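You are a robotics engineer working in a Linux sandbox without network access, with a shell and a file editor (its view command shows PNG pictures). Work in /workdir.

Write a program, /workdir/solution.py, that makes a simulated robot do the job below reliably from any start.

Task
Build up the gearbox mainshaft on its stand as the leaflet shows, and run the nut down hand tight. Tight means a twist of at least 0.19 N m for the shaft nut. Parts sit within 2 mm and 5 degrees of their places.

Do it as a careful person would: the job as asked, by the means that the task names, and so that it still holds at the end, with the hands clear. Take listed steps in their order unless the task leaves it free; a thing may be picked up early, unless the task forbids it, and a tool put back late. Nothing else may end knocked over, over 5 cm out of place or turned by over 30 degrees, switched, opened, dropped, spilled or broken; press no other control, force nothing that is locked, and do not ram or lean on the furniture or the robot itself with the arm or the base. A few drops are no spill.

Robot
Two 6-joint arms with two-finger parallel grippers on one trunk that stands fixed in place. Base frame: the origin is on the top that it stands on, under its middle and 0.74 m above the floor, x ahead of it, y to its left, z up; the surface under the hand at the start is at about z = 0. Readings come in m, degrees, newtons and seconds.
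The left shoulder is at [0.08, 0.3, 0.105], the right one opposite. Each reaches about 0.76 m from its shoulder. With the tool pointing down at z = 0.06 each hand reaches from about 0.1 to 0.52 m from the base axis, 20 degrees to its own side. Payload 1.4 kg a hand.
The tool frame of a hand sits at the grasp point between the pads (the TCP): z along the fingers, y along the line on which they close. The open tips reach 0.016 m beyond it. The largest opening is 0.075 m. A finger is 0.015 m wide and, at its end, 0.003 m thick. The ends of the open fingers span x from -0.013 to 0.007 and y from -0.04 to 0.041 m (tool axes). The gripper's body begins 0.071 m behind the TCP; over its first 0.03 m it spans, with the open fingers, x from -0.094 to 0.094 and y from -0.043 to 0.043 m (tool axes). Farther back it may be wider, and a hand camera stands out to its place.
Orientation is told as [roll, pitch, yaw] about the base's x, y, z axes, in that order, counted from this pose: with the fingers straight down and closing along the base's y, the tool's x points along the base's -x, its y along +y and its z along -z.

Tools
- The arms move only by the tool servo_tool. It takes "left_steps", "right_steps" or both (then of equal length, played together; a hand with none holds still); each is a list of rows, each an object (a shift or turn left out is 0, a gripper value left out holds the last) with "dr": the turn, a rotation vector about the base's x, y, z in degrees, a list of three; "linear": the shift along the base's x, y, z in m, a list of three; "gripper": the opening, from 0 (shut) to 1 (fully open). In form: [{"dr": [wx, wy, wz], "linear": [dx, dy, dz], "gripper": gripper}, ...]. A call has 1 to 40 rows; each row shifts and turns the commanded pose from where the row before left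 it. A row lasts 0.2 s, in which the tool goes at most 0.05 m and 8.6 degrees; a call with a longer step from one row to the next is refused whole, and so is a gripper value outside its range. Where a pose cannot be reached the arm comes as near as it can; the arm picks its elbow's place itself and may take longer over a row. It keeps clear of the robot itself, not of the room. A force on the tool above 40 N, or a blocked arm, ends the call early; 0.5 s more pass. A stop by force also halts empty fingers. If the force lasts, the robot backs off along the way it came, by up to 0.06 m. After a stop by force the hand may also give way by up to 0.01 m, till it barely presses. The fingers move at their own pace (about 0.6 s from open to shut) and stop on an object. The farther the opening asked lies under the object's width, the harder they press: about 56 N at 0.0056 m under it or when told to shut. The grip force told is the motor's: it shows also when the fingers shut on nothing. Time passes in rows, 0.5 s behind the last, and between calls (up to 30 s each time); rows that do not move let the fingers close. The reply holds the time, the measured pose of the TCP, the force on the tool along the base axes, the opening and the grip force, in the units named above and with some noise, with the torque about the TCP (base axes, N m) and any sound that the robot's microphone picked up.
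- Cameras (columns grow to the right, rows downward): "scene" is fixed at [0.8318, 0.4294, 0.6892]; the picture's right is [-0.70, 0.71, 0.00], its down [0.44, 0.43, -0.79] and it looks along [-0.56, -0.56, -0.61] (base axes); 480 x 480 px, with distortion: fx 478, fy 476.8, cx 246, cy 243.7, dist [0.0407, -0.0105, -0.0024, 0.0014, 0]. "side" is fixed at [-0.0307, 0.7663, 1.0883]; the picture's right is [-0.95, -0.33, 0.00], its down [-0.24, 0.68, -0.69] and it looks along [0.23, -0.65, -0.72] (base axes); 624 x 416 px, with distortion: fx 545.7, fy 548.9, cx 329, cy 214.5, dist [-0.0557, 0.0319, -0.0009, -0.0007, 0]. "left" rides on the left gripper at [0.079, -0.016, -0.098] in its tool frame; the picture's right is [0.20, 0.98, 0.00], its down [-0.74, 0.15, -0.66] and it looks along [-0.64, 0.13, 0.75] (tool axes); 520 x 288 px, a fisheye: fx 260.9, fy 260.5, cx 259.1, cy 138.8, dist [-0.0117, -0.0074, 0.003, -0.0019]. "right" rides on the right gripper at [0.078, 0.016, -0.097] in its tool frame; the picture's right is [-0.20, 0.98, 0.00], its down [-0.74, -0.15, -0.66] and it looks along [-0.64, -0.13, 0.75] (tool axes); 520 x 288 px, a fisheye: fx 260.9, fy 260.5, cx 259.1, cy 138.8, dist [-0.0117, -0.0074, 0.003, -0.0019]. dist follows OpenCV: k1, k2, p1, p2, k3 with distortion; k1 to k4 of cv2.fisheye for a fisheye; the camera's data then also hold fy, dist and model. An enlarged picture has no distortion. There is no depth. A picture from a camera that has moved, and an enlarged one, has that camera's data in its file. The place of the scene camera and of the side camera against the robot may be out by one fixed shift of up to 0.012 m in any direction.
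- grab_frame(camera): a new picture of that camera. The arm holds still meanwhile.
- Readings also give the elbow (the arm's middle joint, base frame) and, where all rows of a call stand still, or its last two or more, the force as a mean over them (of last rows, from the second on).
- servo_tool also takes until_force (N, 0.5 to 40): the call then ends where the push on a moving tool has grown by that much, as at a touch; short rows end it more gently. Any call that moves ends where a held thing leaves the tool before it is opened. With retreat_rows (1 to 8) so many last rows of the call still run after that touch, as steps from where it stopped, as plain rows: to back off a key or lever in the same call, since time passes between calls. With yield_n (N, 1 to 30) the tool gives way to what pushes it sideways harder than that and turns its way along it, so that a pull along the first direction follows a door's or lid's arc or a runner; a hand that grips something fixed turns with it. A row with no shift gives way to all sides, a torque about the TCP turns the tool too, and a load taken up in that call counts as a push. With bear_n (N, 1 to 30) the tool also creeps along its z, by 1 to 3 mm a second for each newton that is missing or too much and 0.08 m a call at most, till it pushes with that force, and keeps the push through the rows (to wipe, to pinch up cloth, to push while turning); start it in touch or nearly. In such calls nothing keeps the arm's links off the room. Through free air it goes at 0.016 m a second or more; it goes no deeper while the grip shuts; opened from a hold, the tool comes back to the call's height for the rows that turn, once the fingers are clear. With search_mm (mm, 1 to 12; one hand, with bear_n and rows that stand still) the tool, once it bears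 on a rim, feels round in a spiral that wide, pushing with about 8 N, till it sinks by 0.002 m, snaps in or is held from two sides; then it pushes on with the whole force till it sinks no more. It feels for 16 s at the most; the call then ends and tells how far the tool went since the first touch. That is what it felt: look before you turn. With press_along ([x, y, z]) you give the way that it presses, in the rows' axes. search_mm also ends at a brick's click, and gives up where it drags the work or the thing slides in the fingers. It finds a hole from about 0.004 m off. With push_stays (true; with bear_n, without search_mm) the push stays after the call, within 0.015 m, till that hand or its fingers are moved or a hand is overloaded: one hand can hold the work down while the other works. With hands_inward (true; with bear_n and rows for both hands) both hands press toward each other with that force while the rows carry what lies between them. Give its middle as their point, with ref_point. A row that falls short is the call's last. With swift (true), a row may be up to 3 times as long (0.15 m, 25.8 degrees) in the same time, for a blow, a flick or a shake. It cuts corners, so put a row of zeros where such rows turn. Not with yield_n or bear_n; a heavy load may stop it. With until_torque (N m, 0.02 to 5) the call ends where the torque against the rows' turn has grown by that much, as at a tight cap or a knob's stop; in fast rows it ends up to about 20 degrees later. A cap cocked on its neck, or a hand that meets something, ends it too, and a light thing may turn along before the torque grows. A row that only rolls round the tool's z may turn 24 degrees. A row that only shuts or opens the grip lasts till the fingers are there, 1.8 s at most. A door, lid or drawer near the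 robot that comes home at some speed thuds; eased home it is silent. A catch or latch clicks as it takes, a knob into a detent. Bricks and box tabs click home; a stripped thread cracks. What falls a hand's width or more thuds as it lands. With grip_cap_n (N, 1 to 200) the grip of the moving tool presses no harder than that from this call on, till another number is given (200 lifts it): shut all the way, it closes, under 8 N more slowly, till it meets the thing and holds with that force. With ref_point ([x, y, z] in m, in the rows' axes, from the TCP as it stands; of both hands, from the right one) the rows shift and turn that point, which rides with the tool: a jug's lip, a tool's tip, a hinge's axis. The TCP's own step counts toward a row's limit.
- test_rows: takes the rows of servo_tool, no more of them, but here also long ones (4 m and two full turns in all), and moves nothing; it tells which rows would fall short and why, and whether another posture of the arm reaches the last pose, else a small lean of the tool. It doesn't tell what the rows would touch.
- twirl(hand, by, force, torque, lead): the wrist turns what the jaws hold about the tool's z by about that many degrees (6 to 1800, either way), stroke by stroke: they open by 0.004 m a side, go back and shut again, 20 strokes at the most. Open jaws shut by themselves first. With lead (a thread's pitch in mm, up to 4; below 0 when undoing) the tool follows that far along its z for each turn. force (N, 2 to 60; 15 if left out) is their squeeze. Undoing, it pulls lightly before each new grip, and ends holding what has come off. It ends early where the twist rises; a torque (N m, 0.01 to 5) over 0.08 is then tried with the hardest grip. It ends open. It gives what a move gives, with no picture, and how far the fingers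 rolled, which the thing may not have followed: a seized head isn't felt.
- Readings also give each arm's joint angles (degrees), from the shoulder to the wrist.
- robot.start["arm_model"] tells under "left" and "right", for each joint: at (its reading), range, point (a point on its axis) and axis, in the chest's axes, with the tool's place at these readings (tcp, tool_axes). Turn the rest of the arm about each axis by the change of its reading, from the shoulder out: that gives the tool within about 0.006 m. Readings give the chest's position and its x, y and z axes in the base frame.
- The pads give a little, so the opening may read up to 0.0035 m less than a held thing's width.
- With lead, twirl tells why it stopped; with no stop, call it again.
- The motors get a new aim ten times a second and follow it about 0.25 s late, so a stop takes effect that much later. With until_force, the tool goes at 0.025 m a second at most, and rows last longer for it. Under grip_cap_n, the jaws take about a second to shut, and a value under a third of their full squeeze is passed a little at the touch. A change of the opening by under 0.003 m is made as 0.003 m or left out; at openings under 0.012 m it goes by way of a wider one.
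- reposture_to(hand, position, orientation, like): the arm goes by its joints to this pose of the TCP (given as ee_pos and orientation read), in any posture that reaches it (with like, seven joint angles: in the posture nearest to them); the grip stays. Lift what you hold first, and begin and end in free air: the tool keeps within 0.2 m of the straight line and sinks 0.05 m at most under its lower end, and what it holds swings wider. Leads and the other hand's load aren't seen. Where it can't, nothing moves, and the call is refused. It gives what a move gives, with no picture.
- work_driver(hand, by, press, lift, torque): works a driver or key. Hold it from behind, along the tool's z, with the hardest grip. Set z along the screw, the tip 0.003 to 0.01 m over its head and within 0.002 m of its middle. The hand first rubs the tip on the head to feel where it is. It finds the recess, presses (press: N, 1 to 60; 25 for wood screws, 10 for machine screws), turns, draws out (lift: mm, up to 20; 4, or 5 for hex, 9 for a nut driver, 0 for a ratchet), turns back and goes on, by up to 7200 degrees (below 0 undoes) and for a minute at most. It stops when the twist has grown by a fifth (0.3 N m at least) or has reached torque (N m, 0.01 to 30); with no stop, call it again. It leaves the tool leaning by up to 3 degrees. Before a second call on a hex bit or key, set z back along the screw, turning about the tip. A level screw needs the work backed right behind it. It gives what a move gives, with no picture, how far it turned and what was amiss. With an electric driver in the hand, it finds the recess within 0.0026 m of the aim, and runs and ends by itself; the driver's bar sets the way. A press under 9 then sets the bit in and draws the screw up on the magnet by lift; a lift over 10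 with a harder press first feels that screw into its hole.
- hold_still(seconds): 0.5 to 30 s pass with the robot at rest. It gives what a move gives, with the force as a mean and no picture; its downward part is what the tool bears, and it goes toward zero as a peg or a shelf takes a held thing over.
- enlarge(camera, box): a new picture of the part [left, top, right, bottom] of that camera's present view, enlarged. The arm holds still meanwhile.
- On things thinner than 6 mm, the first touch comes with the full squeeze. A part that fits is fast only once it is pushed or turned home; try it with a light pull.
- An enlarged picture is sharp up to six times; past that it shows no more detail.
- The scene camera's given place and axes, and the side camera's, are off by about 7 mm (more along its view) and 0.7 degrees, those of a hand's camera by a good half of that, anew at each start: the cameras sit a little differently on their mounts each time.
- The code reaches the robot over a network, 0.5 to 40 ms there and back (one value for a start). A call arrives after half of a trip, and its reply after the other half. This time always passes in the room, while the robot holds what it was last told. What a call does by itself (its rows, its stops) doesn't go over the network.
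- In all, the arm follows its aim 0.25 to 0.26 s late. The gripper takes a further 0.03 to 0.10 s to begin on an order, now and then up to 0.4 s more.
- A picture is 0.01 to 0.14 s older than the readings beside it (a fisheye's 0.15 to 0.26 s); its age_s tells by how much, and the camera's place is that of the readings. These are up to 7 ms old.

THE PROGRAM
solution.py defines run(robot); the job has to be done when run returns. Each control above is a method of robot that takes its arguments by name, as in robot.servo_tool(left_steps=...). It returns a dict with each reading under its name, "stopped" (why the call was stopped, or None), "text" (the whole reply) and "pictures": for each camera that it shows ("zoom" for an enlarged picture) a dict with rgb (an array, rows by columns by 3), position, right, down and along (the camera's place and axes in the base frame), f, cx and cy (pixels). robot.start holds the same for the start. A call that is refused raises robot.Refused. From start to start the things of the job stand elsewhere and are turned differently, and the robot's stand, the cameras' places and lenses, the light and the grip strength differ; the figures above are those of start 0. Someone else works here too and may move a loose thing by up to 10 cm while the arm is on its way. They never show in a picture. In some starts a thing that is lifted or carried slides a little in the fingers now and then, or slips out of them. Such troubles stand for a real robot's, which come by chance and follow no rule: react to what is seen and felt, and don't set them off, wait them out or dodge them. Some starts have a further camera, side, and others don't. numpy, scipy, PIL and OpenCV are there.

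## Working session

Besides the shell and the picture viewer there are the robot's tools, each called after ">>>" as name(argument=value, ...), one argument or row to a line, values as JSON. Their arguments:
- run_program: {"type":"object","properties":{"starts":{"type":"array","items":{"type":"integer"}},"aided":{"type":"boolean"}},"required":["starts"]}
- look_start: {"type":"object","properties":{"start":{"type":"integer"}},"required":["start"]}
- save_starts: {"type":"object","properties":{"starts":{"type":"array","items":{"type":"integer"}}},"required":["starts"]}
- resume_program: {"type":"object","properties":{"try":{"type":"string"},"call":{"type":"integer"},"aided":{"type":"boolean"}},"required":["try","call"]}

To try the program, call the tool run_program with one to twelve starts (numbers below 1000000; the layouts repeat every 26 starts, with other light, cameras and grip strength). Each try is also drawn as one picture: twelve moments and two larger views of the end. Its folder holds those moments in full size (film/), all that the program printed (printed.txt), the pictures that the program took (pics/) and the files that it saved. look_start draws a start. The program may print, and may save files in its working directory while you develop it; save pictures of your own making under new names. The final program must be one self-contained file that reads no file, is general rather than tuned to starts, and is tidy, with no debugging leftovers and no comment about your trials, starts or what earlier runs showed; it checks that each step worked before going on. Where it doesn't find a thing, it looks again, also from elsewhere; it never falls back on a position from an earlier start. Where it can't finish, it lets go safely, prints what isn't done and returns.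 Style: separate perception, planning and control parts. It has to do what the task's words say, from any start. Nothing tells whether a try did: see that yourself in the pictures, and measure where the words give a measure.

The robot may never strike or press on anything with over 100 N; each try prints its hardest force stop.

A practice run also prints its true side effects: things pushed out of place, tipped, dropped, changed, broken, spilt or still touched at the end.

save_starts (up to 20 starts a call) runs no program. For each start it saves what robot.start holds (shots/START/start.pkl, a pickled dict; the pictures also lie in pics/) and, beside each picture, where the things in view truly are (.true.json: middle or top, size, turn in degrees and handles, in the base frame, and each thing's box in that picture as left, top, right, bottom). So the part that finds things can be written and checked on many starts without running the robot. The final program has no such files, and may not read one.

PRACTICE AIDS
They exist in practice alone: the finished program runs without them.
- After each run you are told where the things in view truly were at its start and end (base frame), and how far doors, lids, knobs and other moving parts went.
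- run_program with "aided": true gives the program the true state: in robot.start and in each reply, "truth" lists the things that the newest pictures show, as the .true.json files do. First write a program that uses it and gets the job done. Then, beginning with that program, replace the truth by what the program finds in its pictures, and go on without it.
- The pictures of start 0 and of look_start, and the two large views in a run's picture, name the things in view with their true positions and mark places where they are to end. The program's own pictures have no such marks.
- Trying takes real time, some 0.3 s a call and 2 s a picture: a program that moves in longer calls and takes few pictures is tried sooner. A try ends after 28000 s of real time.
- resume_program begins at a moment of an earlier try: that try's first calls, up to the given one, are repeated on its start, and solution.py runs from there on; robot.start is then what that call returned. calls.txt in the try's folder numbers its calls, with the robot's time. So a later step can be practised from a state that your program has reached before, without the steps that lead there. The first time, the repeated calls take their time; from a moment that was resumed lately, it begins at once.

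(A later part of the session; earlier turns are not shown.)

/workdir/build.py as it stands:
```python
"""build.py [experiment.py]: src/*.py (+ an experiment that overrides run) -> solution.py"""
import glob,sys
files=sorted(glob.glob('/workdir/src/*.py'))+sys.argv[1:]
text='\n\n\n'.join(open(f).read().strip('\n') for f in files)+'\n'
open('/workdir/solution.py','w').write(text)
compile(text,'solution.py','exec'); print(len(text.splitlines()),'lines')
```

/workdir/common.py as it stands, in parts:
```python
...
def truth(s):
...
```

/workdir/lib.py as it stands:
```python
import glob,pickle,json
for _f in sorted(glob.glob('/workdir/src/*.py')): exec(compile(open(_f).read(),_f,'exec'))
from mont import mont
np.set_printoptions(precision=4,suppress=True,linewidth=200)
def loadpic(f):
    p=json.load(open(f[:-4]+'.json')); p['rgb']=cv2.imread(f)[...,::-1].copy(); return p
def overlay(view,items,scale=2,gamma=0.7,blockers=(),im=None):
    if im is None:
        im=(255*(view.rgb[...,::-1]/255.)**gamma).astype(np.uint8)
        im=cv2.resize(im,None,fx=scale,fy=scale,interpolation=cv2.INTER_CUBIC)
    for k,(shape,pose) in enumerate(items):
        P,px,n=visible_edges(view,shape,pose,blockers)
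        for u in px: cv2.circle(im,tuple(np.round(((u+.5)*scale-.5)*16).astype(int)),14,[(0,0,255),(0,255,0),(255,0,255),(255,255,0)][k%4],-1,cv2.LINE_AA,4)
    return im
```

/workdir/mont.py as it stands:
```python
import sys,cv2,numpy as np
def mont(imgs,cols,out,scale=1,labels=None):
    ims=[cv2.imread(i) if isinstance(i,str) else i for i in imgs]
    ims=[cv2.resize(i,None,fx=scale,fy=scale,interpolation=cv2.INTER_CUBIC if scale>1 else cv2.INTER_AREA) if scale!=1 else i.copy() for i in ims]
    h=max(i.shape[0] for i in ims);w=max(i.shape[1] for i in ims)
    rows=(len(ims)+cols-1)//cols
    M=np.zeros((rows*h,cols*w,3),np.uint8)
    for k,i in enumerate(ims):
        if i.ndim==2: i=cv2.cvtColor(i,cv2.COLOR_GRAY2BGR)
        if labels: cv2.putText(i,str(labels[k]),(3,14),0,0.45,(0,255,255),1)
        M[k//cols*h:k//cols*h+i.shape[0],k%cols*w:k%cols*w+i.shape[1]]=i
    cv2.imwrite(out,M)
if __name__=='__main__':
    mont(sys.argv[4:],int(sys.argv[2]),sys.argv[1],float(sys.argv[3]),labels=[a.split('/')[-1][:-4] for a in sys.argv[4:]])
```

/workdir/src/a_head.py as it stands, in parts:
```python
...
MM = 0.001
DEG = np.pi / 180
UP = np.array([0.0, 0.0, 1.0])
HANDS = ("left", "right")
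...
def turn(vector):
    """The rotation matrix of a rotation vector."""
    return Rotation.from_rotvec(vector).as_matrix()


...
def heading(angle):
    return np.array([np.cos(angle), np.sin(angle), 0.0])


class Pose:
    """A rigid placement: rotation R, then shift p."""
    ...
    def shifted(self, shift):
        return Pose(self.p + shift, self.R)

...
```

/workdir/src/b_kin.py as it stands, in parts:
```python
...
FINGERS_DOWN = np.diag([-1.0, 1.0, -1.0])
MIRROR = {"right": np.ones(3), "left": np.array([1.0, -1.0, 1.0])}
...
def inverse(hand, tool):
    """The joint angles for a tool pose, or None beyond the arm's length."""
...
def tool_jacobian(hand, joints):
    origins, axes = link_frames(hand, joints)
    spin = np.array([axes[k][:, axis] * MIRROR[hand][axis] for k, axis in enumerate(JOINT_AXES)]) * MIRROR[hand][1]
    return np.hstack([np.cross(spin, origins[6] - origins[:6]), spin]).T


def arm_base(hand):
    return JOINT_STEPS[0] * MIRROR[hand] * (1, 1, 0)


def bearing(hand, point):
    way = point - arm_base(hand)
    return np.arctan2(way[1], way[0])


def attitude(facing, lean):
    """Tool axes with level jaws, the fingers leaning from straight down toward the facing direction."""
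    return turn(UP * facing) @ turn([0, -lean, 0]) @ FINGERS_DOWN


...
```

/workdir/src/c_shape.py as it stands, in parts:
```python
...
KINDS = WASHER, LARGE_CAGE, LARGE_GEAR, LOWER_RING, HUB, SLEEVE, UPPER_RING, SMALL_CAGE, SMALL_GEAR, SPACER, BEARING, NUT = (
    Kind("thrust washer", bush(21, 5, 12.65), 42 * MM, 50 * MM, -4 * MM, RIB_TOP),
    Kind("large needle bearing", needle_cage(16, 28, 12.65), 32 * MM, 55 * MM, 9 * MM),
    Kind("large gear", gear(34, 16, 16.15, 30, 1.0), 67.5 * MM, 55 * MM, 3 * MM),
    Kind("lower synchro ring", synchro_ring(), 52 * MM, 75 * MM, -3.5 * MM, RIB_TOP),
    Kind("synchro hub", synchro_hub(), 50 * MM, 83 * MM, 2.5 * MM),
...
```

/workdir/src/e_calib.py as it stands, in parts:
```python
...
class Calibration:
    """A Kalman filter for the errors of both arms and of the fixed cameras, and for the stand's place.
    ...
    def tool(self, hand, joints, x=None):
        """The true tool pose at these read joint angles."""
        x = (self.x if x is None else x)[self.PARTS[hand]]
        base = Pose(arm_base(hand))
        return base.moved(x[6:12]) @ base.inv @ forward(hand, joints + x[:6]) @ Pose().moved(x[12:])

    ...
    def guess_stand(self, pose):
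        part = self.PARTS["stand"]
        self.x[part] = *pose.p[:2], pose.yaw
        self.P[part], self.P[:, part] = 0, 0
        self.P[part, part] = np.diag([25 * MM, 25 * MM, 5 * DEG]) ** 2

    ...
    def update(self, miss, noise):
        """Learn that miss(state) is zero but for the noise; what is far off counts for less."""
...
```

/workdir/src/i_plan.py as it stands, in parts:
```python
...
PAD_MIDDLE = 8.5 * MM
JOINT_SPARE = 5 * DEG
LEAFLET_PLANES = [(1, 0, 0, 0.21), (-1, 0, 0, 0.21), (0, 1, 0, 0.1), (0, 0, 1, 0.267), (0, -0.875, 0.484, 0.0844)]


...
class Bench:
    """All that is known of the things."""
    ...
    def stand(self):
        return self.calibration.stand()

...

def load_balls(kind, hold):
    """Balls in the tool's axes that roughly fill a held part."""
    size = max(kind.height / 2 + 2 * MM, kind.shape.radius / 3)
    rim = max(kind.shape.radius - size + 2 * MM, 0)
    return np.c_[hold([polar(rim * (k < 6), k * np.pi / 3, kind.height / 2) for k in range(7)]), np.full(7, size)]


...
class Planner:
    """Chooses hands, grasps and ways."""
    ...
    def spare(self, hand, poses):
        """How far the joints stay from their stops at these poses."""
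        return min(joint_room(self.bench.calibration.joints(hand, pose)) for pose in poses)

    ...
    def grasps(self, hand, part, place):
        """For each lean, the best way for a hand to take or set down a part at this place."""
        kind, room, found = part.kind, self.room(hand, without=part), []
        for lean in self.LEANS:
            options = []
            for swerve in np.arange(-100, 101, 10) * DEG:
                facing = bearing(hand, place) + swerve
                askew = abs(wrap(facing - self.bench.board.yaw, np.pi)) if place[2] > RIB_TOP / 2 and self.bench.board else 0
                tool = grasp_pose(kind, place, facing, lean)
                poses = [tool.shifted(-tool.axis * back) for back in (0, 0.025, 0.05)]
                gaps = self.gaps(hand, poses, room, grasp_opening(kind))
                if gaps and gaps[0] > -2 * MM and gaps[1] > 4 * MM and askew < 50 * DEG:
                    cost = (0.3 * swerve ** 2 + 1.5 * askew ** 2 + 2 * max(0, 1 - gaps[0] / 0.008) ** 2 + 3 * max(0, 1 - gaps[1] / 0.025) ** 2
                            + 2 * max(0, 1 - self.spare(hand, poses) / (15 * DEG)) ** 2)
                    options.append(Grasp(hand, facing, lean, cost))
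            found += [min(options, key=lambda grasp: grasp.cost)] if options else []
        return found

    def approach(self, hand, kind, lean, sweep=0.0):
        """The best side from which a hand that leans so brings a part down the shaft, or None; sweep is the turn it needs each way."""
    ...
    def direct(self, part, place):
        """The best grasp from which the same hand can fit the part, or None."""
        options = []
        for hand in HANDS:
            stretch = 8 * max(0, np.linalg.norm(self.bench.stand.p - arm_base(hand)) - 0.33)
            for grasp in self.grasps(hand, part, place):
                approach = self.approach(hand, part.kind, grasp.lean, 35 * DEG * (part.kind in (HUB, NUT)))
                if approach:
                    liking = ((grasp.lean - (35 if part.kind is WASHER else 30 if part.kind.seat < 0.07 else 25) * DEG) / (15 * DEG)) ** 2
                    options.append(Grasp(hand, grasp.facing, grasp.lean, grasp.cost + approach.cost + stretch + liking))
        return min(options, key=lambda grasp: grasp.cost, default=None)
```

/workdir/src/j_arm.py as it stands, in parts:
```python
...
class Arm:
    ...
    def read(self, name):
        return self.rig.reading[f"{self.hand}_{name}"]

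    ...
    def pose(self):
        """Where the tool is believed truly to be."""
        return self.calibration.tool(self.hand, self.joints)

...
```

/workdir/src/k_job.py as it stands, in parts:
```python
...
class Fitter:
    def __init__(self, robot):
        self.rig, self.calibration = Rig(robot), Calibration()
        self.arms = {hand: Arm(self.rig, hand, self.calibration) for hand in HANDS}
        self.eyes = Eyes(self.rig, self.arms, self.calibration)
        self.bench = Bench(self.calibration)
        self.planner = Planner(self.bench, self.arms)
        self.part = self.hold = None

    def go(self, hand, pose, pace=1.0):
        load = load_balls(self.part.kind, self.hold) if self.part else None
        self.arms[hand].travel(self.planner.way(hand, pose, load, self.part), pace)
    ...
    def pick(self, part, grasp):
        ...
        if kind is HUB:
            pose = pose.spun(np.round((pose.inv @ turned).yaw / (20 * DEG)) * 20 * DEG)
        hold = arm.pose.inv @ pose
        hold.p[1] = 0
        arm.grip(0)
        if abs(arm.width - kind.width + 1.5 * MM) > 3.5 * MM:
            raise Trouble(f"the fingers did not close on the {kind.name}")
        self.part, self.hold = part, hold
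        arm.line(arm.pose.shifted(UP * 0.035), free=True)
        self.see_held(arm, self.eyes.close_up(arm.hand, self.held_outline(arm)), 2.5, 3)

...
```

View /workdir/runs/010_start1/film.png

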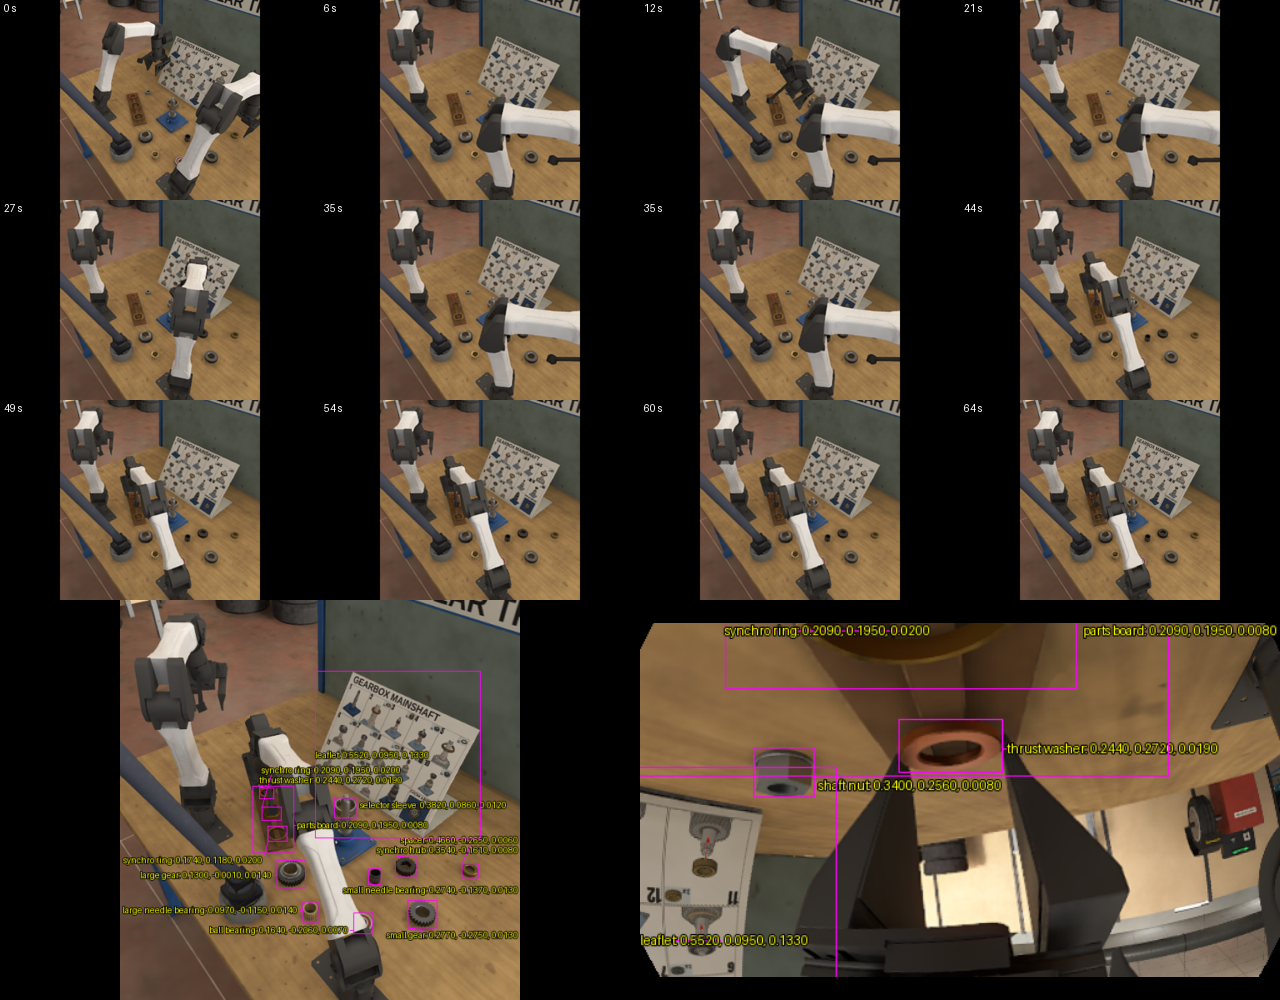

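```bash
cd /workdir && cat > fake.py <<'E'
from lib import *
from common import truth,start
ST=pickle.load(open('stands.pkl','rb')); ST[23]=np.array([.30,-.10,0])
NM={'synchro ring down':LOWER_RING,'synchro ring up':UPPER_RING,**{k.name:k for k in KINDS}}
class FA:
    def __init__(s,hand):
        s.hand=hand; out=-0.9*MIRROR[hand][1]; s.pose=Pose(arm_base(hand)+heading(out)*.27+UP*.2,attitude(out,25*DEG)); s.width=.075
def world(s):
    C=Calibration(); C.guess_stand(Pose(ST[s%26],turn(UP*(45*DEG if s%26==15 else 0)))); B=Bench(C)
    T={}
    for q in (s%26+26,s%26):
        if q<40: T.update(truth(q))
    for n,t in T.items():
        P=Pose((*t['centre'][:2],0),turn(UP*t['yaw']*DEG))
        if n in NM: B.parts[NM[n]].pose=P.shifted(UP*NM[n].rest)
        elif n=='leaflet': B.leaflet=P
        elif n=='parts board': B.board=P
    return B,Planner(B,{h:FA(h) for h in HANDS})
E
cat > t26.py <<'E'
from fake import *
B,P=world(1)
p=B.parts[WASHER]
for h in HANDS:
    for g in P.grasps(h,p,p.pose.p):
        a=P.approach(h,WASHER,g.lean)
        print(h,round(g.lean/DEG),round((g.facing-bearing(h,p.pose.p))/DEG),round(g.cost,2),a and round(a.cost,2))
for r in (0.15,0.2,0.25,0.3,0.35,.4,.45,.5,.55,.6):
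    print(r,[ (lambda q: None if q is None else (np.round(q[1:4]/DEG).astype(int).tolist()))(inverse('right',Pose(arm_base('right')+heading(0)*r+UP*.03,attitude(0,l*DEG)))) for l in (0,20,40)])
E
python3 t26.py
```

```text
left 0 60 0.62 None
left 5 60 0.64 None
left 10 60 0.65 None
left 15 60 0.65 1.1
left 20 60 0.64 0.08
left 25 60 0.61 0.0
left 30 60 0.57 0.0
left 35 60 0.53 0.0
left 40 50 0.71 0.0
right 35 0 0.13 0.0
right 40 -20 0.3 0.0
0.15 [[-13, 138, 55], [-37, 151, 46], [-66, 163, 43]]
0.2 [[-2, 129, 53], [-22, 144, 38], [-46, 160, 25]]
0.25 [[9, 117, 54], [-10, 135, 34], [-28, 154, 14]]
0.3 [[19, 104, 57], [1, 125, 33], [-14, 146, 8]]
0.35 [[30, 89, 61], [12, 113, 35], [-2, 136, 6]]
0.4 [[41, 70, 69], [22, 100, 38], [9, 125, 7]]
0.45 [[58, 41, 82], [33, 84, 43], [18, 112, 10]]
0.5 [None, [45, 63, 52], [28, 97, 14]]
0.55 [None, None, [39, 80, 21]]
0.6 [None, None, [52, 57, 31]]
```

```bash
cd /workdir && python3 - <<'E'
import re
p='src/i_plan.py'; s=open(p).read()
s=s.replace("""                poses = [tool.shifted(-tool.axis * back) for back in (0, 0.025, 0.05)]
""","""                poses = [tool.shifted(-tool.axis * back) for back in (0, 0.025, 0.05)] + [tool.shifted(UP * LIFT)]
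""")
s=s.replace("""                            + 2 * max(0, 1 - self.spare(hand, poses) / (15 * DEG)) ** 2)
""","""                            + 2 * max(0, 1 - self.spare(hand, poses) / (15 * DEG)) ** 2 + stretch(hand, place))
""")
s=s.replace("""            stretch = 8 * max(0, np.linalg.norm(self.bench.stand.p - arm_base(hand)) - 0.33)
""","")
s=s.replace("approach.cost + stretch + liking","approach.cost + stretch(hand, self.bench.stand.p) + liking")
s=s.replace("""def load_balls(""",'''def stretch(hand, place):
    """The cost of working far from an arm's base, where it is least steady."""
    return 8 * max(0, np.linalg.norm(place - arm_base(hand)) - 0.36)


def load_balls(''')
s=s.replace("JOINT_SPARE = 5 * DEG\n","JOINT_SPARE = 5 * DEG\nLIFT = 35 * MM\n")
open(p,'w').write(s)
p='src/k_job.py'; s=open(p).read()
s=s.replace("arm.pose.shifted(UP * 0.035)","arm.pose.shifted(UP * LIFT)")
s=s.replace("        self.part = self.hold = None\n\n    def go","        self.part = self.hold = None\n        self.spline_votes = 0.0\n\n    def go")
open(p,'w').write(s)
E
python3 build.py x/debug.py x/aided.py
```

```text
1539 lines
```

>>> run_program(
  starts=[1],
  aided=true,
)

```text
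start 1: the program ran to its end; ended at 260 s after 268 calls; force stops 0; side effects: none; picture: runs/011_start1/film.png
truly, at the start (base frame, m): thrust washer middle [0.244, 0.272, 0.019], turned -114.0 degrees; large needle bearing middle [0.097, -0.115, 0.014], turned -39.0 degrees; large gear middle [0.13, -0.001, 0.014], turned 38.0 degrees; synchro ring middle [0.209, 0.195, 0.02], turned -114.0 degrees; synchro hub middle [0.354, -0.161, 0.008], turned 88.0 degrees; selector sleeve middle [0.382, 0.086, 0.012], turned 53.0 degrees; synchro ring middle [0.174, 0.118, 0.02], turned -114.0 degrees; small needle bearing middle [0.274, -0.137, 0.013], turned -97.0 degrees; small gear middle [0.277, -0.275, 0.013], turned -65.0 degrees; spacer middle [0.466, -0.265, 0.006], turned -123.0 degrees; ball bearing middle [0.164, -0.206, 0.007], turned 2.0 degrees; shaft nut middle [0.34, 0.256, 0.008], turned -38.0 degrees; parts board middle [0.209, 0.195, 0.008], turned -114.0 degrees; leaflet middle [0.552, 0.095, 0.133], turned -88.0 degrees
truly, at the end (base frame, m): thrust washer middle [0.3, 0.0, 0.053], turned 146.0 degrees; large needle bearing middle [0.3, 0.0, 0.091], turned 4.0 degrees; large gear middle [0.3, 0.0, 0.069], turned 64.0 degrees; synchro ring middle [0.3, 0.0, 0.079], turned -61.0 degrees; synchro hub middle [0.354, -0.161, 0.008], turned 88.0 degrees; selector sleeve middle [0.382, 0.086, 0.012], turned 53.0 degrees; synchro ring middle [0.174, 0.118, 0.02], turned -114.0 degrees; small needle bearing middle [0.274, -0.137, 0.013], turned -97.0 degrees; small gear middle [0.277, -0.275, 0.013], turned -65.0 degrees; spacer middle [0.466, -0.265, 0.006], turned -123.0 degrees; ball bearing middle [0.164, -0.206,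 0.007], turned 2.0 degrees; shaft nut middle [0.34, 0.256, 0.008], turned -38.0 degrees; parts board middle [0.209, 0.195, 0.008], turned -114.0 degrees; leaflet middle [0.552, 0.095, 0.133], turned -88.0 degrees
-0.2 -0.3  0.1] deg F[ 0.5  0.2 -1.8]
  207s #216 line [ 0.2 -0.1  3.2] mm [-0.5 -0.4  0. ] deg F[-0.6  2.1  4.1]
  207s #216 lower to 62.9 short 3.2
  209s #217 grip 75.0 -> 74.9 0N
  212s #219 line [ 2.9 -5.3  9.6] mm [-2.  -1.7 -0.2] deg F[ 2.  -1.9  2. ]
  212s #220 stand 0.34 n=286 local-global top [-0.8 -1.1 -0.9] tilt [ 0.1 -0. ]
  212s #220 see_fitted large gear 0.48 [-0.4  0.5  0.7] mm [-0.1 -0.   0. ] deg yaw 8.8
  212s #220 ===== lower synchro ring ('left', -70, 25, np.float64(0.8))
  214s #221 grip 64.7 -> 65.0 0N
  217s #224 loose_part lower synchro ring 0.64 d=[1.3 0.7 0.2] tilt [-0.1 -0.1]
  220s #226 line [ 2.8 -0.8 -0.4] mm [-0.3 -0.7  0.2] deg F[0.4 1.7 1.5]
  220s #227 loose_part lower synchro ring 0.55 d=[ 0.4 -0.1  0.4] tilt [-0.  -0.1]
  222s #229 settle True n=2 [-0.3 -0.  -1.2] mm [-0.   0.   0.4] deg
  224s #231 line [ 2.6 -0.2 -0.8] mm [-0.2 -0.2  0.1] deg F[0.5 0.3 1.4]
  225s #233 settle True n=2 [ 0.  -0.4  0.5] mm [-0.3 -0.3  0.1] deg
  227s #234 grip 0.0 -> 50.2 54N
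  229s #236 line [-0.  -0.5  3. ] mm [-0.3 -0.6 -0.1] deg F[-0.3  0.3 -1.6]
  229s #237 held_part 0.56 [ 0.1  0.  -0.3] mm [0.1 0.  0.2] deg
  235s #240 held_part 0.53 [ 0. -0.  0.] mm [0.  0.1 0. ] deg
  235s #240 stand 0.46 n=152 local-global top [ 0.2 -0.6  0.7] tilt [-0.  -0.1]
  236s #242 line [ 1.7 -0.  -4.7] mm [0.4 0.6 0. ] deg F[ 2.9 -2.6  0.8]
  238s #244 settle True n=2 [-0.2 -0.1  0. ] mm [ 0.1 -0.1 -0.1] deg
  240s #246 line [ 1.2 -1.  -2.1] mm [0.1 0.1 0. ] deg F[ 2.1 -1.9  1.7]
  242s #248 line [ 1.5 -1.  -4.6] mm [0.3 0.3 0.1] deg F[ 2.2 -3.   1.5]
  244s #250 line [ 1.4 -0.5 -5. ] mm [0.5 0.5 0.1] deg F[ 1.6 -2.3  1.3]
  246s #252 line [ 1.3 -0.2 -7.6] mm [0.6 0.6 0.1] deg F[ 2.9 -2.5  1.5]
  248s #254 line [ 1.1  0.5 -9.4] mm [0.6 0.6 0.1] deg F[ 2.5 -2.   0.8]
  250s #256 line [ 0.5  1.5 -6.9] mm [0.6 0.6 0.1] deg F[ 0.7 -0.8  0.9]
  250s #256 lower to 89.0 short -7.0
  250s #257 held_part 0.49 [-0.   0.  -0.1] mm [-0.  -0.1  0. ] deg
  250s #257 stand 0.21 n=189 local-global top [0. 0. 0.] tilt [0. 0.]
  254s #262 settle True n=5 [-0.3 -0.3  0.3] mm [ 0.1 -0.1 -0.1] deg
  256s #264 line [0.  0.4 1.6] mm [-0.1 -0.2  0. ] deg F[-0.9 -0.9  4.5]
  256s #264 lower to 76.5 short 1.6
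  258s #265 grip 64.7 -> 65.0 0N
  260s #267 line [-0.6  1.1 -0.8] mm [ 0.  -0.  -0.1] deg F[ 1.9 -1.9  0.3]
  260s #268 stand 0.28 n=408 local-global top [0. 0. 0.] tilt [0. 0.]
  260s #268 see_fitted lower synchro ring 0.51 [-0.9  0.6  0.2] mm [ 0. -0. -0.] deg yaw 2.7
```

```bash
cd /workdir && cut -c1-130 runs/011_start1/printed.txt | sed -n 10,125p
```

```text
   36s #28 ===== thrust washer ('left', 60, 35, np.float64(0.7))
   37s #29 grip 58.0 -> 58.1 0N
   41s #32 loose_part thrust washer 0.67 d=[ 0.6  1.3 -0.1] tilt [ 0.3 -0.1]
   43s #34 line [-1.3  2.1 -2.2] mm [ 0.3  0.6 -0. ] deg F[-1.  -0.6  1.4]
   43s #35 loose_part thrust washer 0.61 d=[ 0.2 -0.5 -0.2] tilt [ 0.1 -0. ]
   45s #37 settle True n=2 [-0.3  1.1 -0.7] mm [ 0.1  0.3 -0. ] deg
   47s #39 line [-1.   0.1 -0.9] mm [0.4 0.3 0.1] deg F[-0.7 -1.7  1.6]
   51s #45 settle True n=6 [-0.5  0.5 -0.1] mm [ 0.2 -0.  -0.2] deg
   53s #46 grip 0.0 -> 40.7 54N
   55s #48 line [ 2.9 -0.3  1.5] mm [-0.1 -0.3  0.2] deg F[ 0.2 -1.2 -2. ]
   55s #49 held_part 0.59 [ 0.5  0.1 -0.4] mm [-0.1  0.1  0.1] deg
   62s #52 held_part 0.54 [ 0.1 -0.  -0. ] mm [-0.1 -0.  -0. ] deg
   62s #52 stand 0.58 n=108 local-global top [-0.1 -0.4 -1. ] tilt [-0.1  0. ]
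   64s #54 line [ 2.  -0.4 -0.7] mm [0.2 0.1 0.2] deg F[ 2.3 -2.1  1.2]
   66s #57 settle True n=3 [-0.7  0.3 -0.5] mm [-0.  0.  0.] deg
   66s #58 held_part 0.58 [-0.  0. -0.] mm [-1.3 -0.  -1.8] deg
   66s #58 stand 0.84 n=67 local-global top [-0.3  0.4 -0. ] tilt [-0.1 -0. ]
   67s #59 settle True n=1 [0.3 0.6 0.5] mm [-0.4 -0.2  0.2] deg
   69s #61 line [-0.1  0.3 -3.4] mm [ 0.2  0.2 -0. ] deg F[ 1.1 -2.6  1.8]
   71s #63 line [ 0.2  0.3 -4.3] mm [ 0.2  0.2 -0. ] deg F[ 1.2 -1.7  1.4]
   73s #65 line [-0.1  0.9 -4.6] mm [0.3 0.3 0. ] deg F[ 0.9 -2.6  0.3]
   75s #67 line [-0.3  0.4 -2.6] mm [ 0.2  0.1 -0. ] deg F[ 0.9 -1.   2.4]
   77s #69 line [-0.8  0.4 -1.2] mm [ 0.  -0.1 -0. ] deg F[ 0.7 -0.7  0.5]
   77s #69 lower to 105.0 short -1.2
   77s #70 held_part 0.56 [-0.1 -0.   0.1] mm [-0.  -0.1  0. ] deg
   77s #70 stand 0.75 n=195 local-global top [0.  0.1 0.8] tilt [ 0. -0.]
   85s #80 settle True n=10 [ 0.7 -0.8  0.2] mm [-0.5 -0.1 -0. ] deg
   87s #82 line [-0.8  1.   0. ] mm [-0.  -0.2  0. ] deg F[-0.3  0.2  0.4]
   89s #84 line [-1.4  0.7  2.1] mm [ 0.  -0.1 -0.1] deg F[-1.5  2.5  5.2]
   91s #86 line [-1.5  1.   3. ] mm [ 0.3  0.1 -0. ] deg F[-2.2  3.6  7.3]
   91s #86 lower to 65.9 short 3.0
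   93s #87 grip 58.0 -> 58.5 0N
   95s #89 line [ 1.1 -0.3  0.6] mm [-0.1 -0.1 -0.1] deg F[ 2.  -1.4  0.8]
   95s #90 stand 0.53 n=290 local-global top [-1.4 -0.3 -0.6] tilt [0.2 0.1]
   95s #90 see_fitted thrust washer 0.68 [-0.1  0.1  0.1] mm [-0.2 -0.2 -0. ] deg yaw 0.1
   95s #90 ===== large needle bearing ('left', -10, 30, np.float64(0.7))
   97s #91 grip 47.1 -> 47.5 0N
  100s #94 loose_part large needle bearing 0.51 d=[ 1.8 -1.7  0.7] tilt [-0.2  0. ]
  103s #96 line [ 0.  -4.2  6.6] mm [-1.5 -0.4 -0.4] deg F[-1.8  1.2  0.9]
  103s #97 loose_part large needle bearing 0.51 d=[ 1.   0.7 -0.2] tilt [-0.1  0. ]
  104s #99 settle True n=2 [ 0.  -0.1 -0.2] mm [0.4 0.  0.1] deg
  107s #101 line [ 2.6 -1.8  3.4] mm [-0.7 -0.   0.3] deg F[0.3 0.7 0.8]
  114s #111 settle True n=10 [-0.2 -0.4  0.4] mm [ 0.7  0.1 -0.1] deg
  115s #112 grip 0.0 -> 30.8 54N
  117s #114 line [  0.2   4.3 -10.9] mm [1.5 0.2 0.2] deg F[-0.4 -1.1 -3. ]
  117s #115 held_part 0.52 [-0.7  0.1 -0.5] mm [-0.  -0.1 -0.2] deg
  122s #118 held_part 0.40 [ 0.5 -0.1 -0.6] mm [ 0.1  1.5 -0.3] deg
  122s #118 stand 0.79 n=72 local-global top [ 1.6  0.8 -0. ] tilt [-0.   0.1]
  123s #120 line [-0.1 -0.5 -1.9] mm [ 0.6  0.2 -0.2] deg F[ 1.9 -3.8  1.9]
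  124s #121 settle True n=1 [0.  0.6 0.6] mm [ 0.1 -0.1 -0.1] deg
  124s #122 held_part 0.44 [ 0.1 -0.  -0.1] mm [-0.1  0.1 -0. ] deg
  124s #122 stand 0.87 n=72 local-global top [0.1 0.6 0. ] tilt [-0.1  0.1]
  125s #123 settle True n=1 [0.9 0.3 0.5] mm [0.3 0.  0.2] deg
  127s #125 line [ 1.  -0.6 -3. ] mm [0.2 0.1 0. ] deg F[ 2.4 -2.6  2. ]
  129s #127 line [ 1.2 -0.4 -1.1] mm [0.2 0.2 0. ] deg F[ 1.3 -2.8  1.7]
  131s #129 line [ 0.8  0.8 -5. ] mm [0.5 0.4 0.1] deg F[ 1.9 -3.2  2.2]
  133s #131 line [ 0.9  0.9 -3.9] mm [0.6 0.5 0. ] deg F[ 3.2 -3.1  0.3]
  135s #133 line [ 1.4  0.7 -3.3] mm [0.5 0.4 0.1] deg F[ 0.9 -1.8  0.2]
  135s #133 lower to 105.0 short -3.3
  135s #134 held_part 0.43 [-0.6 -0.   0.8] mm [ 0.1 -1.5  0.2] deg
  135s #134 stand 0.71 n=363 local-global top [0.7 0.7 0.6] tilt [-0.  0.]
  143s #144 settle True n=10 [0.2 0.3 0.1] mm [-0.3 -0.5 -0.4] deg
  145s #146 line [-0.3  0.1  1.2] mm [-0.1  0.1  0. ] deg F[ 0.7 -0.3  1.2]
  147s #148 line [-0.2  0.1  2.2] mm [-0.3 -0.  -0. ] deg F[-0.1  0.3  1.5]
  149s #150 line [-0.7 -0.5  6.9] mm [-0.5 -0.2 -0.1] deg F[-2.4  1.7  8.3]
  149s #150 lower to 58.0 short 18.0
  151s #151 grip 47.1 -> 46.7 0N
  153s #153 line [-0.2 -1.4  2.6] mm [-0.6 -0.4  0.1] deg F[ 1.1 -2.8  2.3]
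  153s #154 stand 0.61 n=383 local-global top [ 0.5  0.4 -0.8] tilt [0.1 0. ]
  153s #154 see_fitted large needle bearing 0.17 [ 0.1  0.1 -4.6] mm [-1. -1. -0.] deg yaw 0.2
  153s #154 ===== large gear ('left', 0, 30, np.float64(0.2))
  155s #155 grip 75.0 -> 74.9 0N
  157s #158 loose_part large gear 0.55 d=[ 1.8 -2.7 -0.1] tilt [-0.2 -0.1]
  160s #160 line [-1.3 -3.1 -0.3] mm [-0.   0.3 -0.2] deg F[0.1 0.3 2.1]
  160s #161 loose_part large gear 0.51 d=[ 0.7  1.7 -0.1] tilt [ 0.1 -0. ]
  162s #164 settle True n=3 [-0.3  0.6  0. ] mm [-0.1 -0.   0. ] deg
  165s #166 line [ 1.1 -2.4  4. ] mm [-0.6 -0.   0.2] deg F[0.4 0.4 1.8]
  168s #171 settle True n=5 [-0.9 -0.1  0.3] mm [-0.5  0.   0.1] deg
  170s #172 grip 0.0 -> 66.1 54N
  172s #174 line [-2.8 11.5 -9.6] mm [2.9 0.8 0.1] deg F[ 0.6  1.  -5.7]
  172s #175 held_part 0.51 [ 1.2  0.2 -0. ] mm [0.1 0.2 0. ] deg
  176s #178 held_part 0.48 [-0.2 -0.   0.2] mm [ 0.1 -0.9  0.1] deg
  176s #178 stand 0.72 n=50 local-global top [ 0.4  0.  -0. ] tilt [-0.   0.1]
  178s #180 line [-1.8  0.9 -2.6] mm [ 0.6  0.4 -0.3] deg F[-2.  1. -4.]
  183s #187 settle True n=7 [-0.2  1.6 -0.5] mm [0.7 0.4 0.1] deg
  183s #188 held_part 0.49 [ 0. -0. -0.] mm [ -5.9  -0.  -10.4] deg
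  183s #188 stand 0.71 n=67 local-global top [-0.5 -0.   0. ] tilt [-0. -0.]
  186s #192 settle True n=4 [-0.3 -0.3 -1. ] mm [0.3 0.4 0.2] deg
  188s #194 line [-0.6  1.3 -6. ] mm [0.8 0.7 0.1] deg F[ 3.3 -2.4 -1.4]
  190s #196 line [ 0.1  0.8 -6.1] mm [0.8 0.7 0. ] deg F[ 2.  -2.4 -1. ]
  192s #198 line [ 0.2  1.2 -8. ] mm [0.9 0.8 0.1] deg F[ 2.6 -3.4 -1.7]
  194s #200 line [-0.2  0.9 -7.1] mm [0.9 0.8 0. ] deg F[ 0.7 -2.5 -2. ]
  196s #202 line [ 1.3  0.8 -7. ] mm [0.8 0.2 0.2] deg F[ 1.3 -1.1 -2.1]
  198s #204 line [ 1.3  0.5 -3.9] mm [0.6 0.  0.2] deg F[ 0.8 -1.4 -0.3]
  198s #204 lower to 89.0 short -3.9
  198s #205 held_part 0.50 [-0.   0.  -0.1] mm [0.1 0.  0. ] deg
  198s #205 stand 0.58 n=333 local-global top [0.4 0.3 0.2] tilt [-0.1  0. ]
  204s #212 settle True n=7 [-0.3 -0.3  0.2] mm [0.3 0.1 0.2] deg
  206s #214 line [ 0.5  0.1 -0.2] mm [-0.2 -0.3  0.1] deg F[ 0.5  0.2 -1.8]
  207s #216 line [ 0.2 -0.1  3.2] mm [-0.5 -0.4  0. ] deg F[-0.6  2.1  4.1]
  207s #216 lower to 62.9 short 3.2
  209s #217 grip 75.0 -> 74.9 0N
  212s #219 line [ 2.9 -5.3  9.6] mm [-2.  -1.7 -0.2] deg F[ 2.  -1.9  2. ]
  212s #220 stand 0.34 n=286 local-global top [-0.8 -1.1 -0.9] tilt [ 0.1 -0. ]
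  212s #220 see_fitted large gear 0.48 [-0.4  0.5  0.7] mm [-0.1 -0.   0. ] deg yaw 8.8
  212s #220 ===== lower synchro ring ('left', -70, 25, np.float64(0.8))
  214s #221 grip 64.7 -> 65.0 0N
  217s #224 loose_part lower synchro ring 0.64 d=[1.3 0.7 0.2] tilt [-0.1 -0.1]
  220s #226 line [ 2.8 -0.8 -0.4] mm [-0.3 -0.7  0.2] deg F[0.4 1.7 1.5]
  220s #227 loose_part lower synchro ring 0.55 d=[ 0.4 -0.1  0.4] tilt [-0.  -0.1]
  222s #229 settle True n=2 [-0.3 -0.  -1.2] mm [-0.   0.   0.4] deg
  224s #231 line [ 2.6 -0.2 -0.8] mm [-0.2 -0.2  0.1] deg F[0.5 0.3 1.4]
  225s #233 settle True n=2 [ 0.  -0.4  0.5] mm [-0.3 -0.3  0.1] deg
  227s #234 grip 0.0 -> 50.2 54N
  229s #236 line [-0.  -0.5  3. ] mm [-0.3 -0.6 -0.1] deg F[-0.3  0.3 -1.6]
  229s #237 held_part 0.56 [ 0.1  0.  -0.3] mm [0.1 0.  0.2] deg
```

View /workdir/runs/011_start1/film.png

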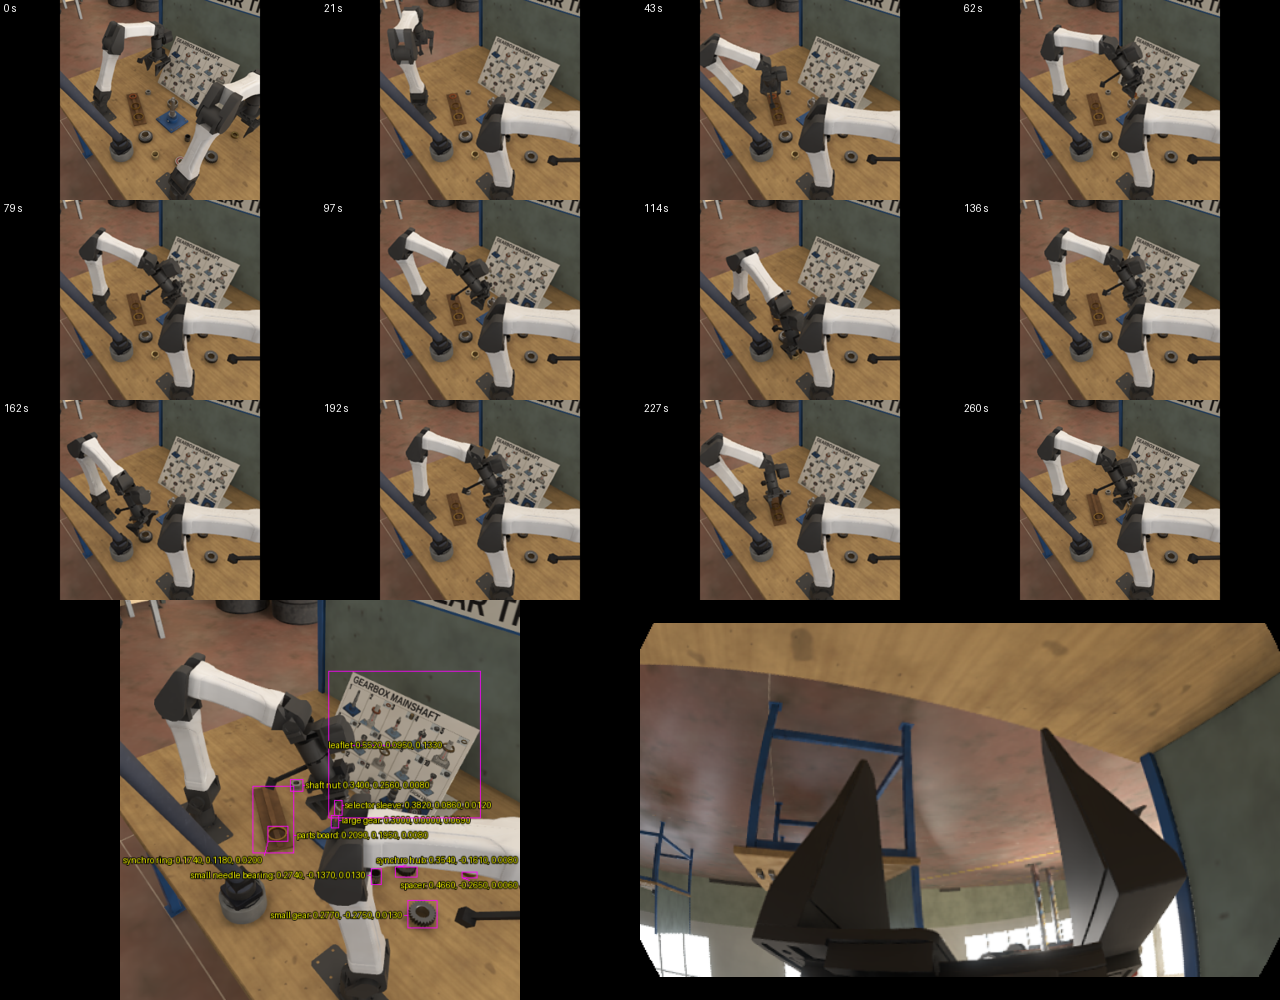

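```bash
cd /workdir && ls runs/011_start1 | head -60; python3 mont.py v/a.png 3 0.8 runs/011_start1/o0090.jpg runs/011_start1/o0118.jpg runs/011_start1/o0134.jpg runs/011_start1/o0154.jpg runs/011_start1/o0205.jpg runs/011_start1/o0220.jpg
```

```text
calls.txt
film
film.png
o0001.jpg
o0002.jpg
o0009.jpg
o0012.jpg
o0015.jpg
o0020.jpg
o0023.jpg
o0026.jpg
o0032.jpg
o0035.jpg
o0049.jpg
o0052.jpg
o0058.jpg
o0070.jpg
o0090.jpg
o0094.jpg
o0097.jpg
o0115.jpg
o0118.jpg
o0122.jpg
o0134.jpg
o0154.jpg
o0158.jpg
o0161.jpg
o0175.jpg
o0178.jpg
o0188.jpg
o0205.jpg
o0220.jpg
o0224.jpg
o0227.jpg
o0237.jpg
o0240.jpg
o0257.jpg
o0268.jpg
pics
printed.txt
solution.py
```

View /workdir/v/a.png

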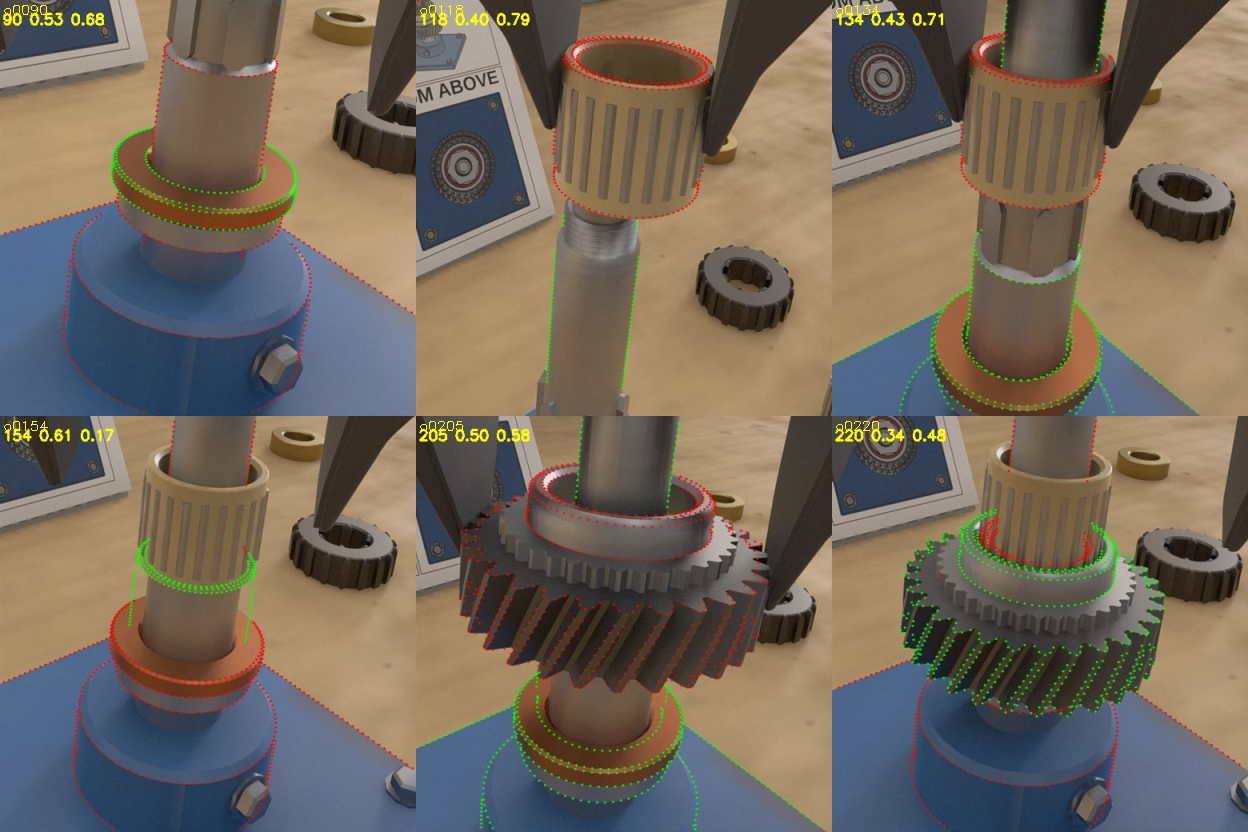

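```bash
cd /workdir && sed -n '148,152p' runs/011_start1/calls.txt | cut -c1-400; cat x/fric.py; ls runs/00[4-9]*/ | head -80
```

```text
148 146.8 s servo_tool
149 146.8 s test_rows
150 148.8 s servo_tool
151 150.8 s servo_tool
152 150.8 s test_rows
import pickle
def rpose(r,h): return Pose(r[h+'_ee_pos'],Rotation.from_euler('xyz',r[h+'_orientation'],degrees=True).as_matrix()@FINGERS_DOWN)
def run(robot):
    cmd={h:rpose(robot.start,h) for h in HANDS}; log=[]
    def go(qs,n=1,rest=0):
        st={}
        for h in HANDS:
            q0=inverse(h,cmd[h]); rows=[]
            for k in range(1,n+1):
                P=forward(h,q0+(qs[h]-q0)*k/n); d=P.minus(cmd[h]); cmd[h]=P
                rows.append({'linear':d[:3].tolist(),'dr':(d[3:]/DEG).tolist()})
            st[h+'_steps']=rows+[{'linear':[0,0,0]}]*rest
        r=robot.servo_tool(**st)
        if r['stopped'] or 'reach' in r['text']: print(r['text'])
        log.append((qs,{k:v for k,v in r.items() if k!='pictures'}))
    def at(r,z,az=0): return {h:inverse(h,Pose(arm_base(h)+heading(az*MIRROR[h][1])*r+UP*z,attitude(az*MIRROR[h][1],30*DEG))) for h in HANDS}
    go(at(.3,.22),12,2)
    base=at(.3,.22,-.3); go(base,8,2)
    tri=lambda x:2*abs((x+.75)%1*2-1)-1
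    per=np.array([40,44,36,48,32,52]); amp=np.array([1.5,2,2,3,3,3])*DEG
    for k in range(110): go({h:base[h]+amp*tri(k/per) for h in HANDS})
    rng=np.random.default_rng(0)
    for k in range(40):
        b=at(rng.uniform(.25,.42),rng.uniform(.2,.23),rng.uniform(-.5,-.1)); e=np.r_[0,0,0,rng.uniform(-.15,0),rng.uniform(-.2,.2,2)]
        go({h:b[h]+e for h in HANDS},8,k%3)
    pickle.dump(log,open('log.pkl','wb'))
runs/004_start1/:
calls.txt
film
film.png
pics
printed.txt
solution.py

runs/005_start16/:
calls.txt
film
film.png
parts.pkl
pics
printed.txt
solution.py

runs/005_start3/:
calls.txt
film
film.png
parts.pkl
pics
printed.txt
solution.py

runs/006_start3/:
calls.txt
film
film.png
pics
printed.txt
solution.py

runs/007_start21/:
calls.txt
film
film.png
fing.pkl
parts.pkl
pics
printed.txt
solution.py

runs/007_start3/:
calls.txt
film
film.png
fing.pkl
parts.pkl
pics
printed.txt
solution.py

runs/007_start8/:
calls.txt
film
film.png
pics
printed.txt
solution.py

runs/008_start1/:
calls.txt
film
film.png
log.pkl
pics
printed.txt
solution.py

runs/008_start3/:
calls.txt
film
film.png
log.pkl
pics
printed.txt
solution.py
```

```bash
cd /workdir && cat > t27.py <<'E'
from lib import *
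def rpose(r,h): return Pose(r[h+'_ee_pos'],Rotation.from_euler('xyz',r[h+'_orientation'],degrees=True).as_matrix()@FINGERS_DOWN)
for s in (1,3):
    L=pickle.load(open(f'runs/008_start{s}/log.pkl','rb'))
    for h in HANDS:
        E=[];T=[];Q=[]
        for qs,r in L[2:112]:
            q=inverse(h,rpose(r,h)); w=np.r_[r[h+'_contact_force'],r[h+'_wrist_torque']]
            E.append(qs[h]-q); T.append(-tool_jacobian(h,q).T@w); Q.append(q)
        E=np.array(E);T=np.array(T)
        out=[]
        for j in range(6):
            A=np.c_[E[:,j],np.ones(len(E))]; c=np.linalg.lstsq(A,T[:,j],rcond=None)[0]; out.append((c[0],-c[1]/c[0]/DEG,(T[:,j]-A@c).std(),T[:,j].std()))
        print(s,h); print(np.round(np.array(out).T,3))
print(L[5][1]['text'])
E
python3 t27.py
```

```text
1 left
[[ 22.429  -2.361  48.238 -13.964   3.683   2.21 ]
 [  0.014  -1.721   0.097  -0.198  -0.15    0.081]
 [  0.156   0.375   0.36    0.384   0.117   0.039]
 [  0.22    0.376   0.765   0.469   0.129   0.045]]
1 right
[[ 13.087  -1.057  42.809 -16.685   3.593   2.571]
 [  0.023  -3.068  -0.055  -0.058  -0.314  -0.026]
 [  0.162   0.388   0.375   0.347   0.1     0.035]
 [  0.184   0.389   0.776   0.464   0.119   0.045]]
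3 left
[[ 25.428  -4.593  49.945 -13.806   3.822   2.492]
 [ -0.075  -1.216  -0.009   0.069  -0.294   0.02 ]
 [  0.159   0.354   0.363   0.405   0.124   0.043]
 [  0.219   0.36    0.783   0.488   0.139   0.053]]
3 right
[[ 21.516  -0.927  47.797 -11.28    3.373   2.448]
 [ -0.071  -3.788  -0.038  -0.206  -0.096   0.016]
 [  0.139   0.362   0.319   0.384   0.108   0.034]
 [  0.2     0.362   0.734   0.447   0.121   0.044]]
t: 8.8
left_ee_pos: [0.3452, 0.3853, 0.2116]
left_orientation: [0.1, -27.6, 16.5]
left_contact_force: [0.8, -0.2, 0.1]
left_wrist_torque: [-0.03, 0.02, -0.06]
left_width: 0.075
left_grasp_force: 0.0
left_joint angles: [-16.6, -7.4, 0.0, 93.1, 66.7, 90.1, 0.0]
left_elbow: [0.046, 0.2959, 0.3668]
right_ee_pos: [0.3448, -0.3852, 0.2157]
right_orientation: [0.4, -28.2, -17.5]
right_contact_force: [1.1, -0.4, 1.4]
right_wrist_torque: [0.05, -0.03, 0.02]
right_width: 0.075
right_grasp_force: 0.0
right_joint angles: [-16.7, -7.8, 0.0, 92.7, 66.9, 90.0, 0.7]
right_elbow: [0.0451, -0.2951, 0.3669]
left joints allow a turn about the tool's z of: [120.0, -120.0]
right joints allow a turn about the tool's z of: [120.0, -120.0]
chest position: [0.0, 0.0001, 0.1051]
chest axes: [[1.0, 0.0, 0.0], [0.0, 1.0, 0.0], [0.0, 0.0, 1.0]]
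```

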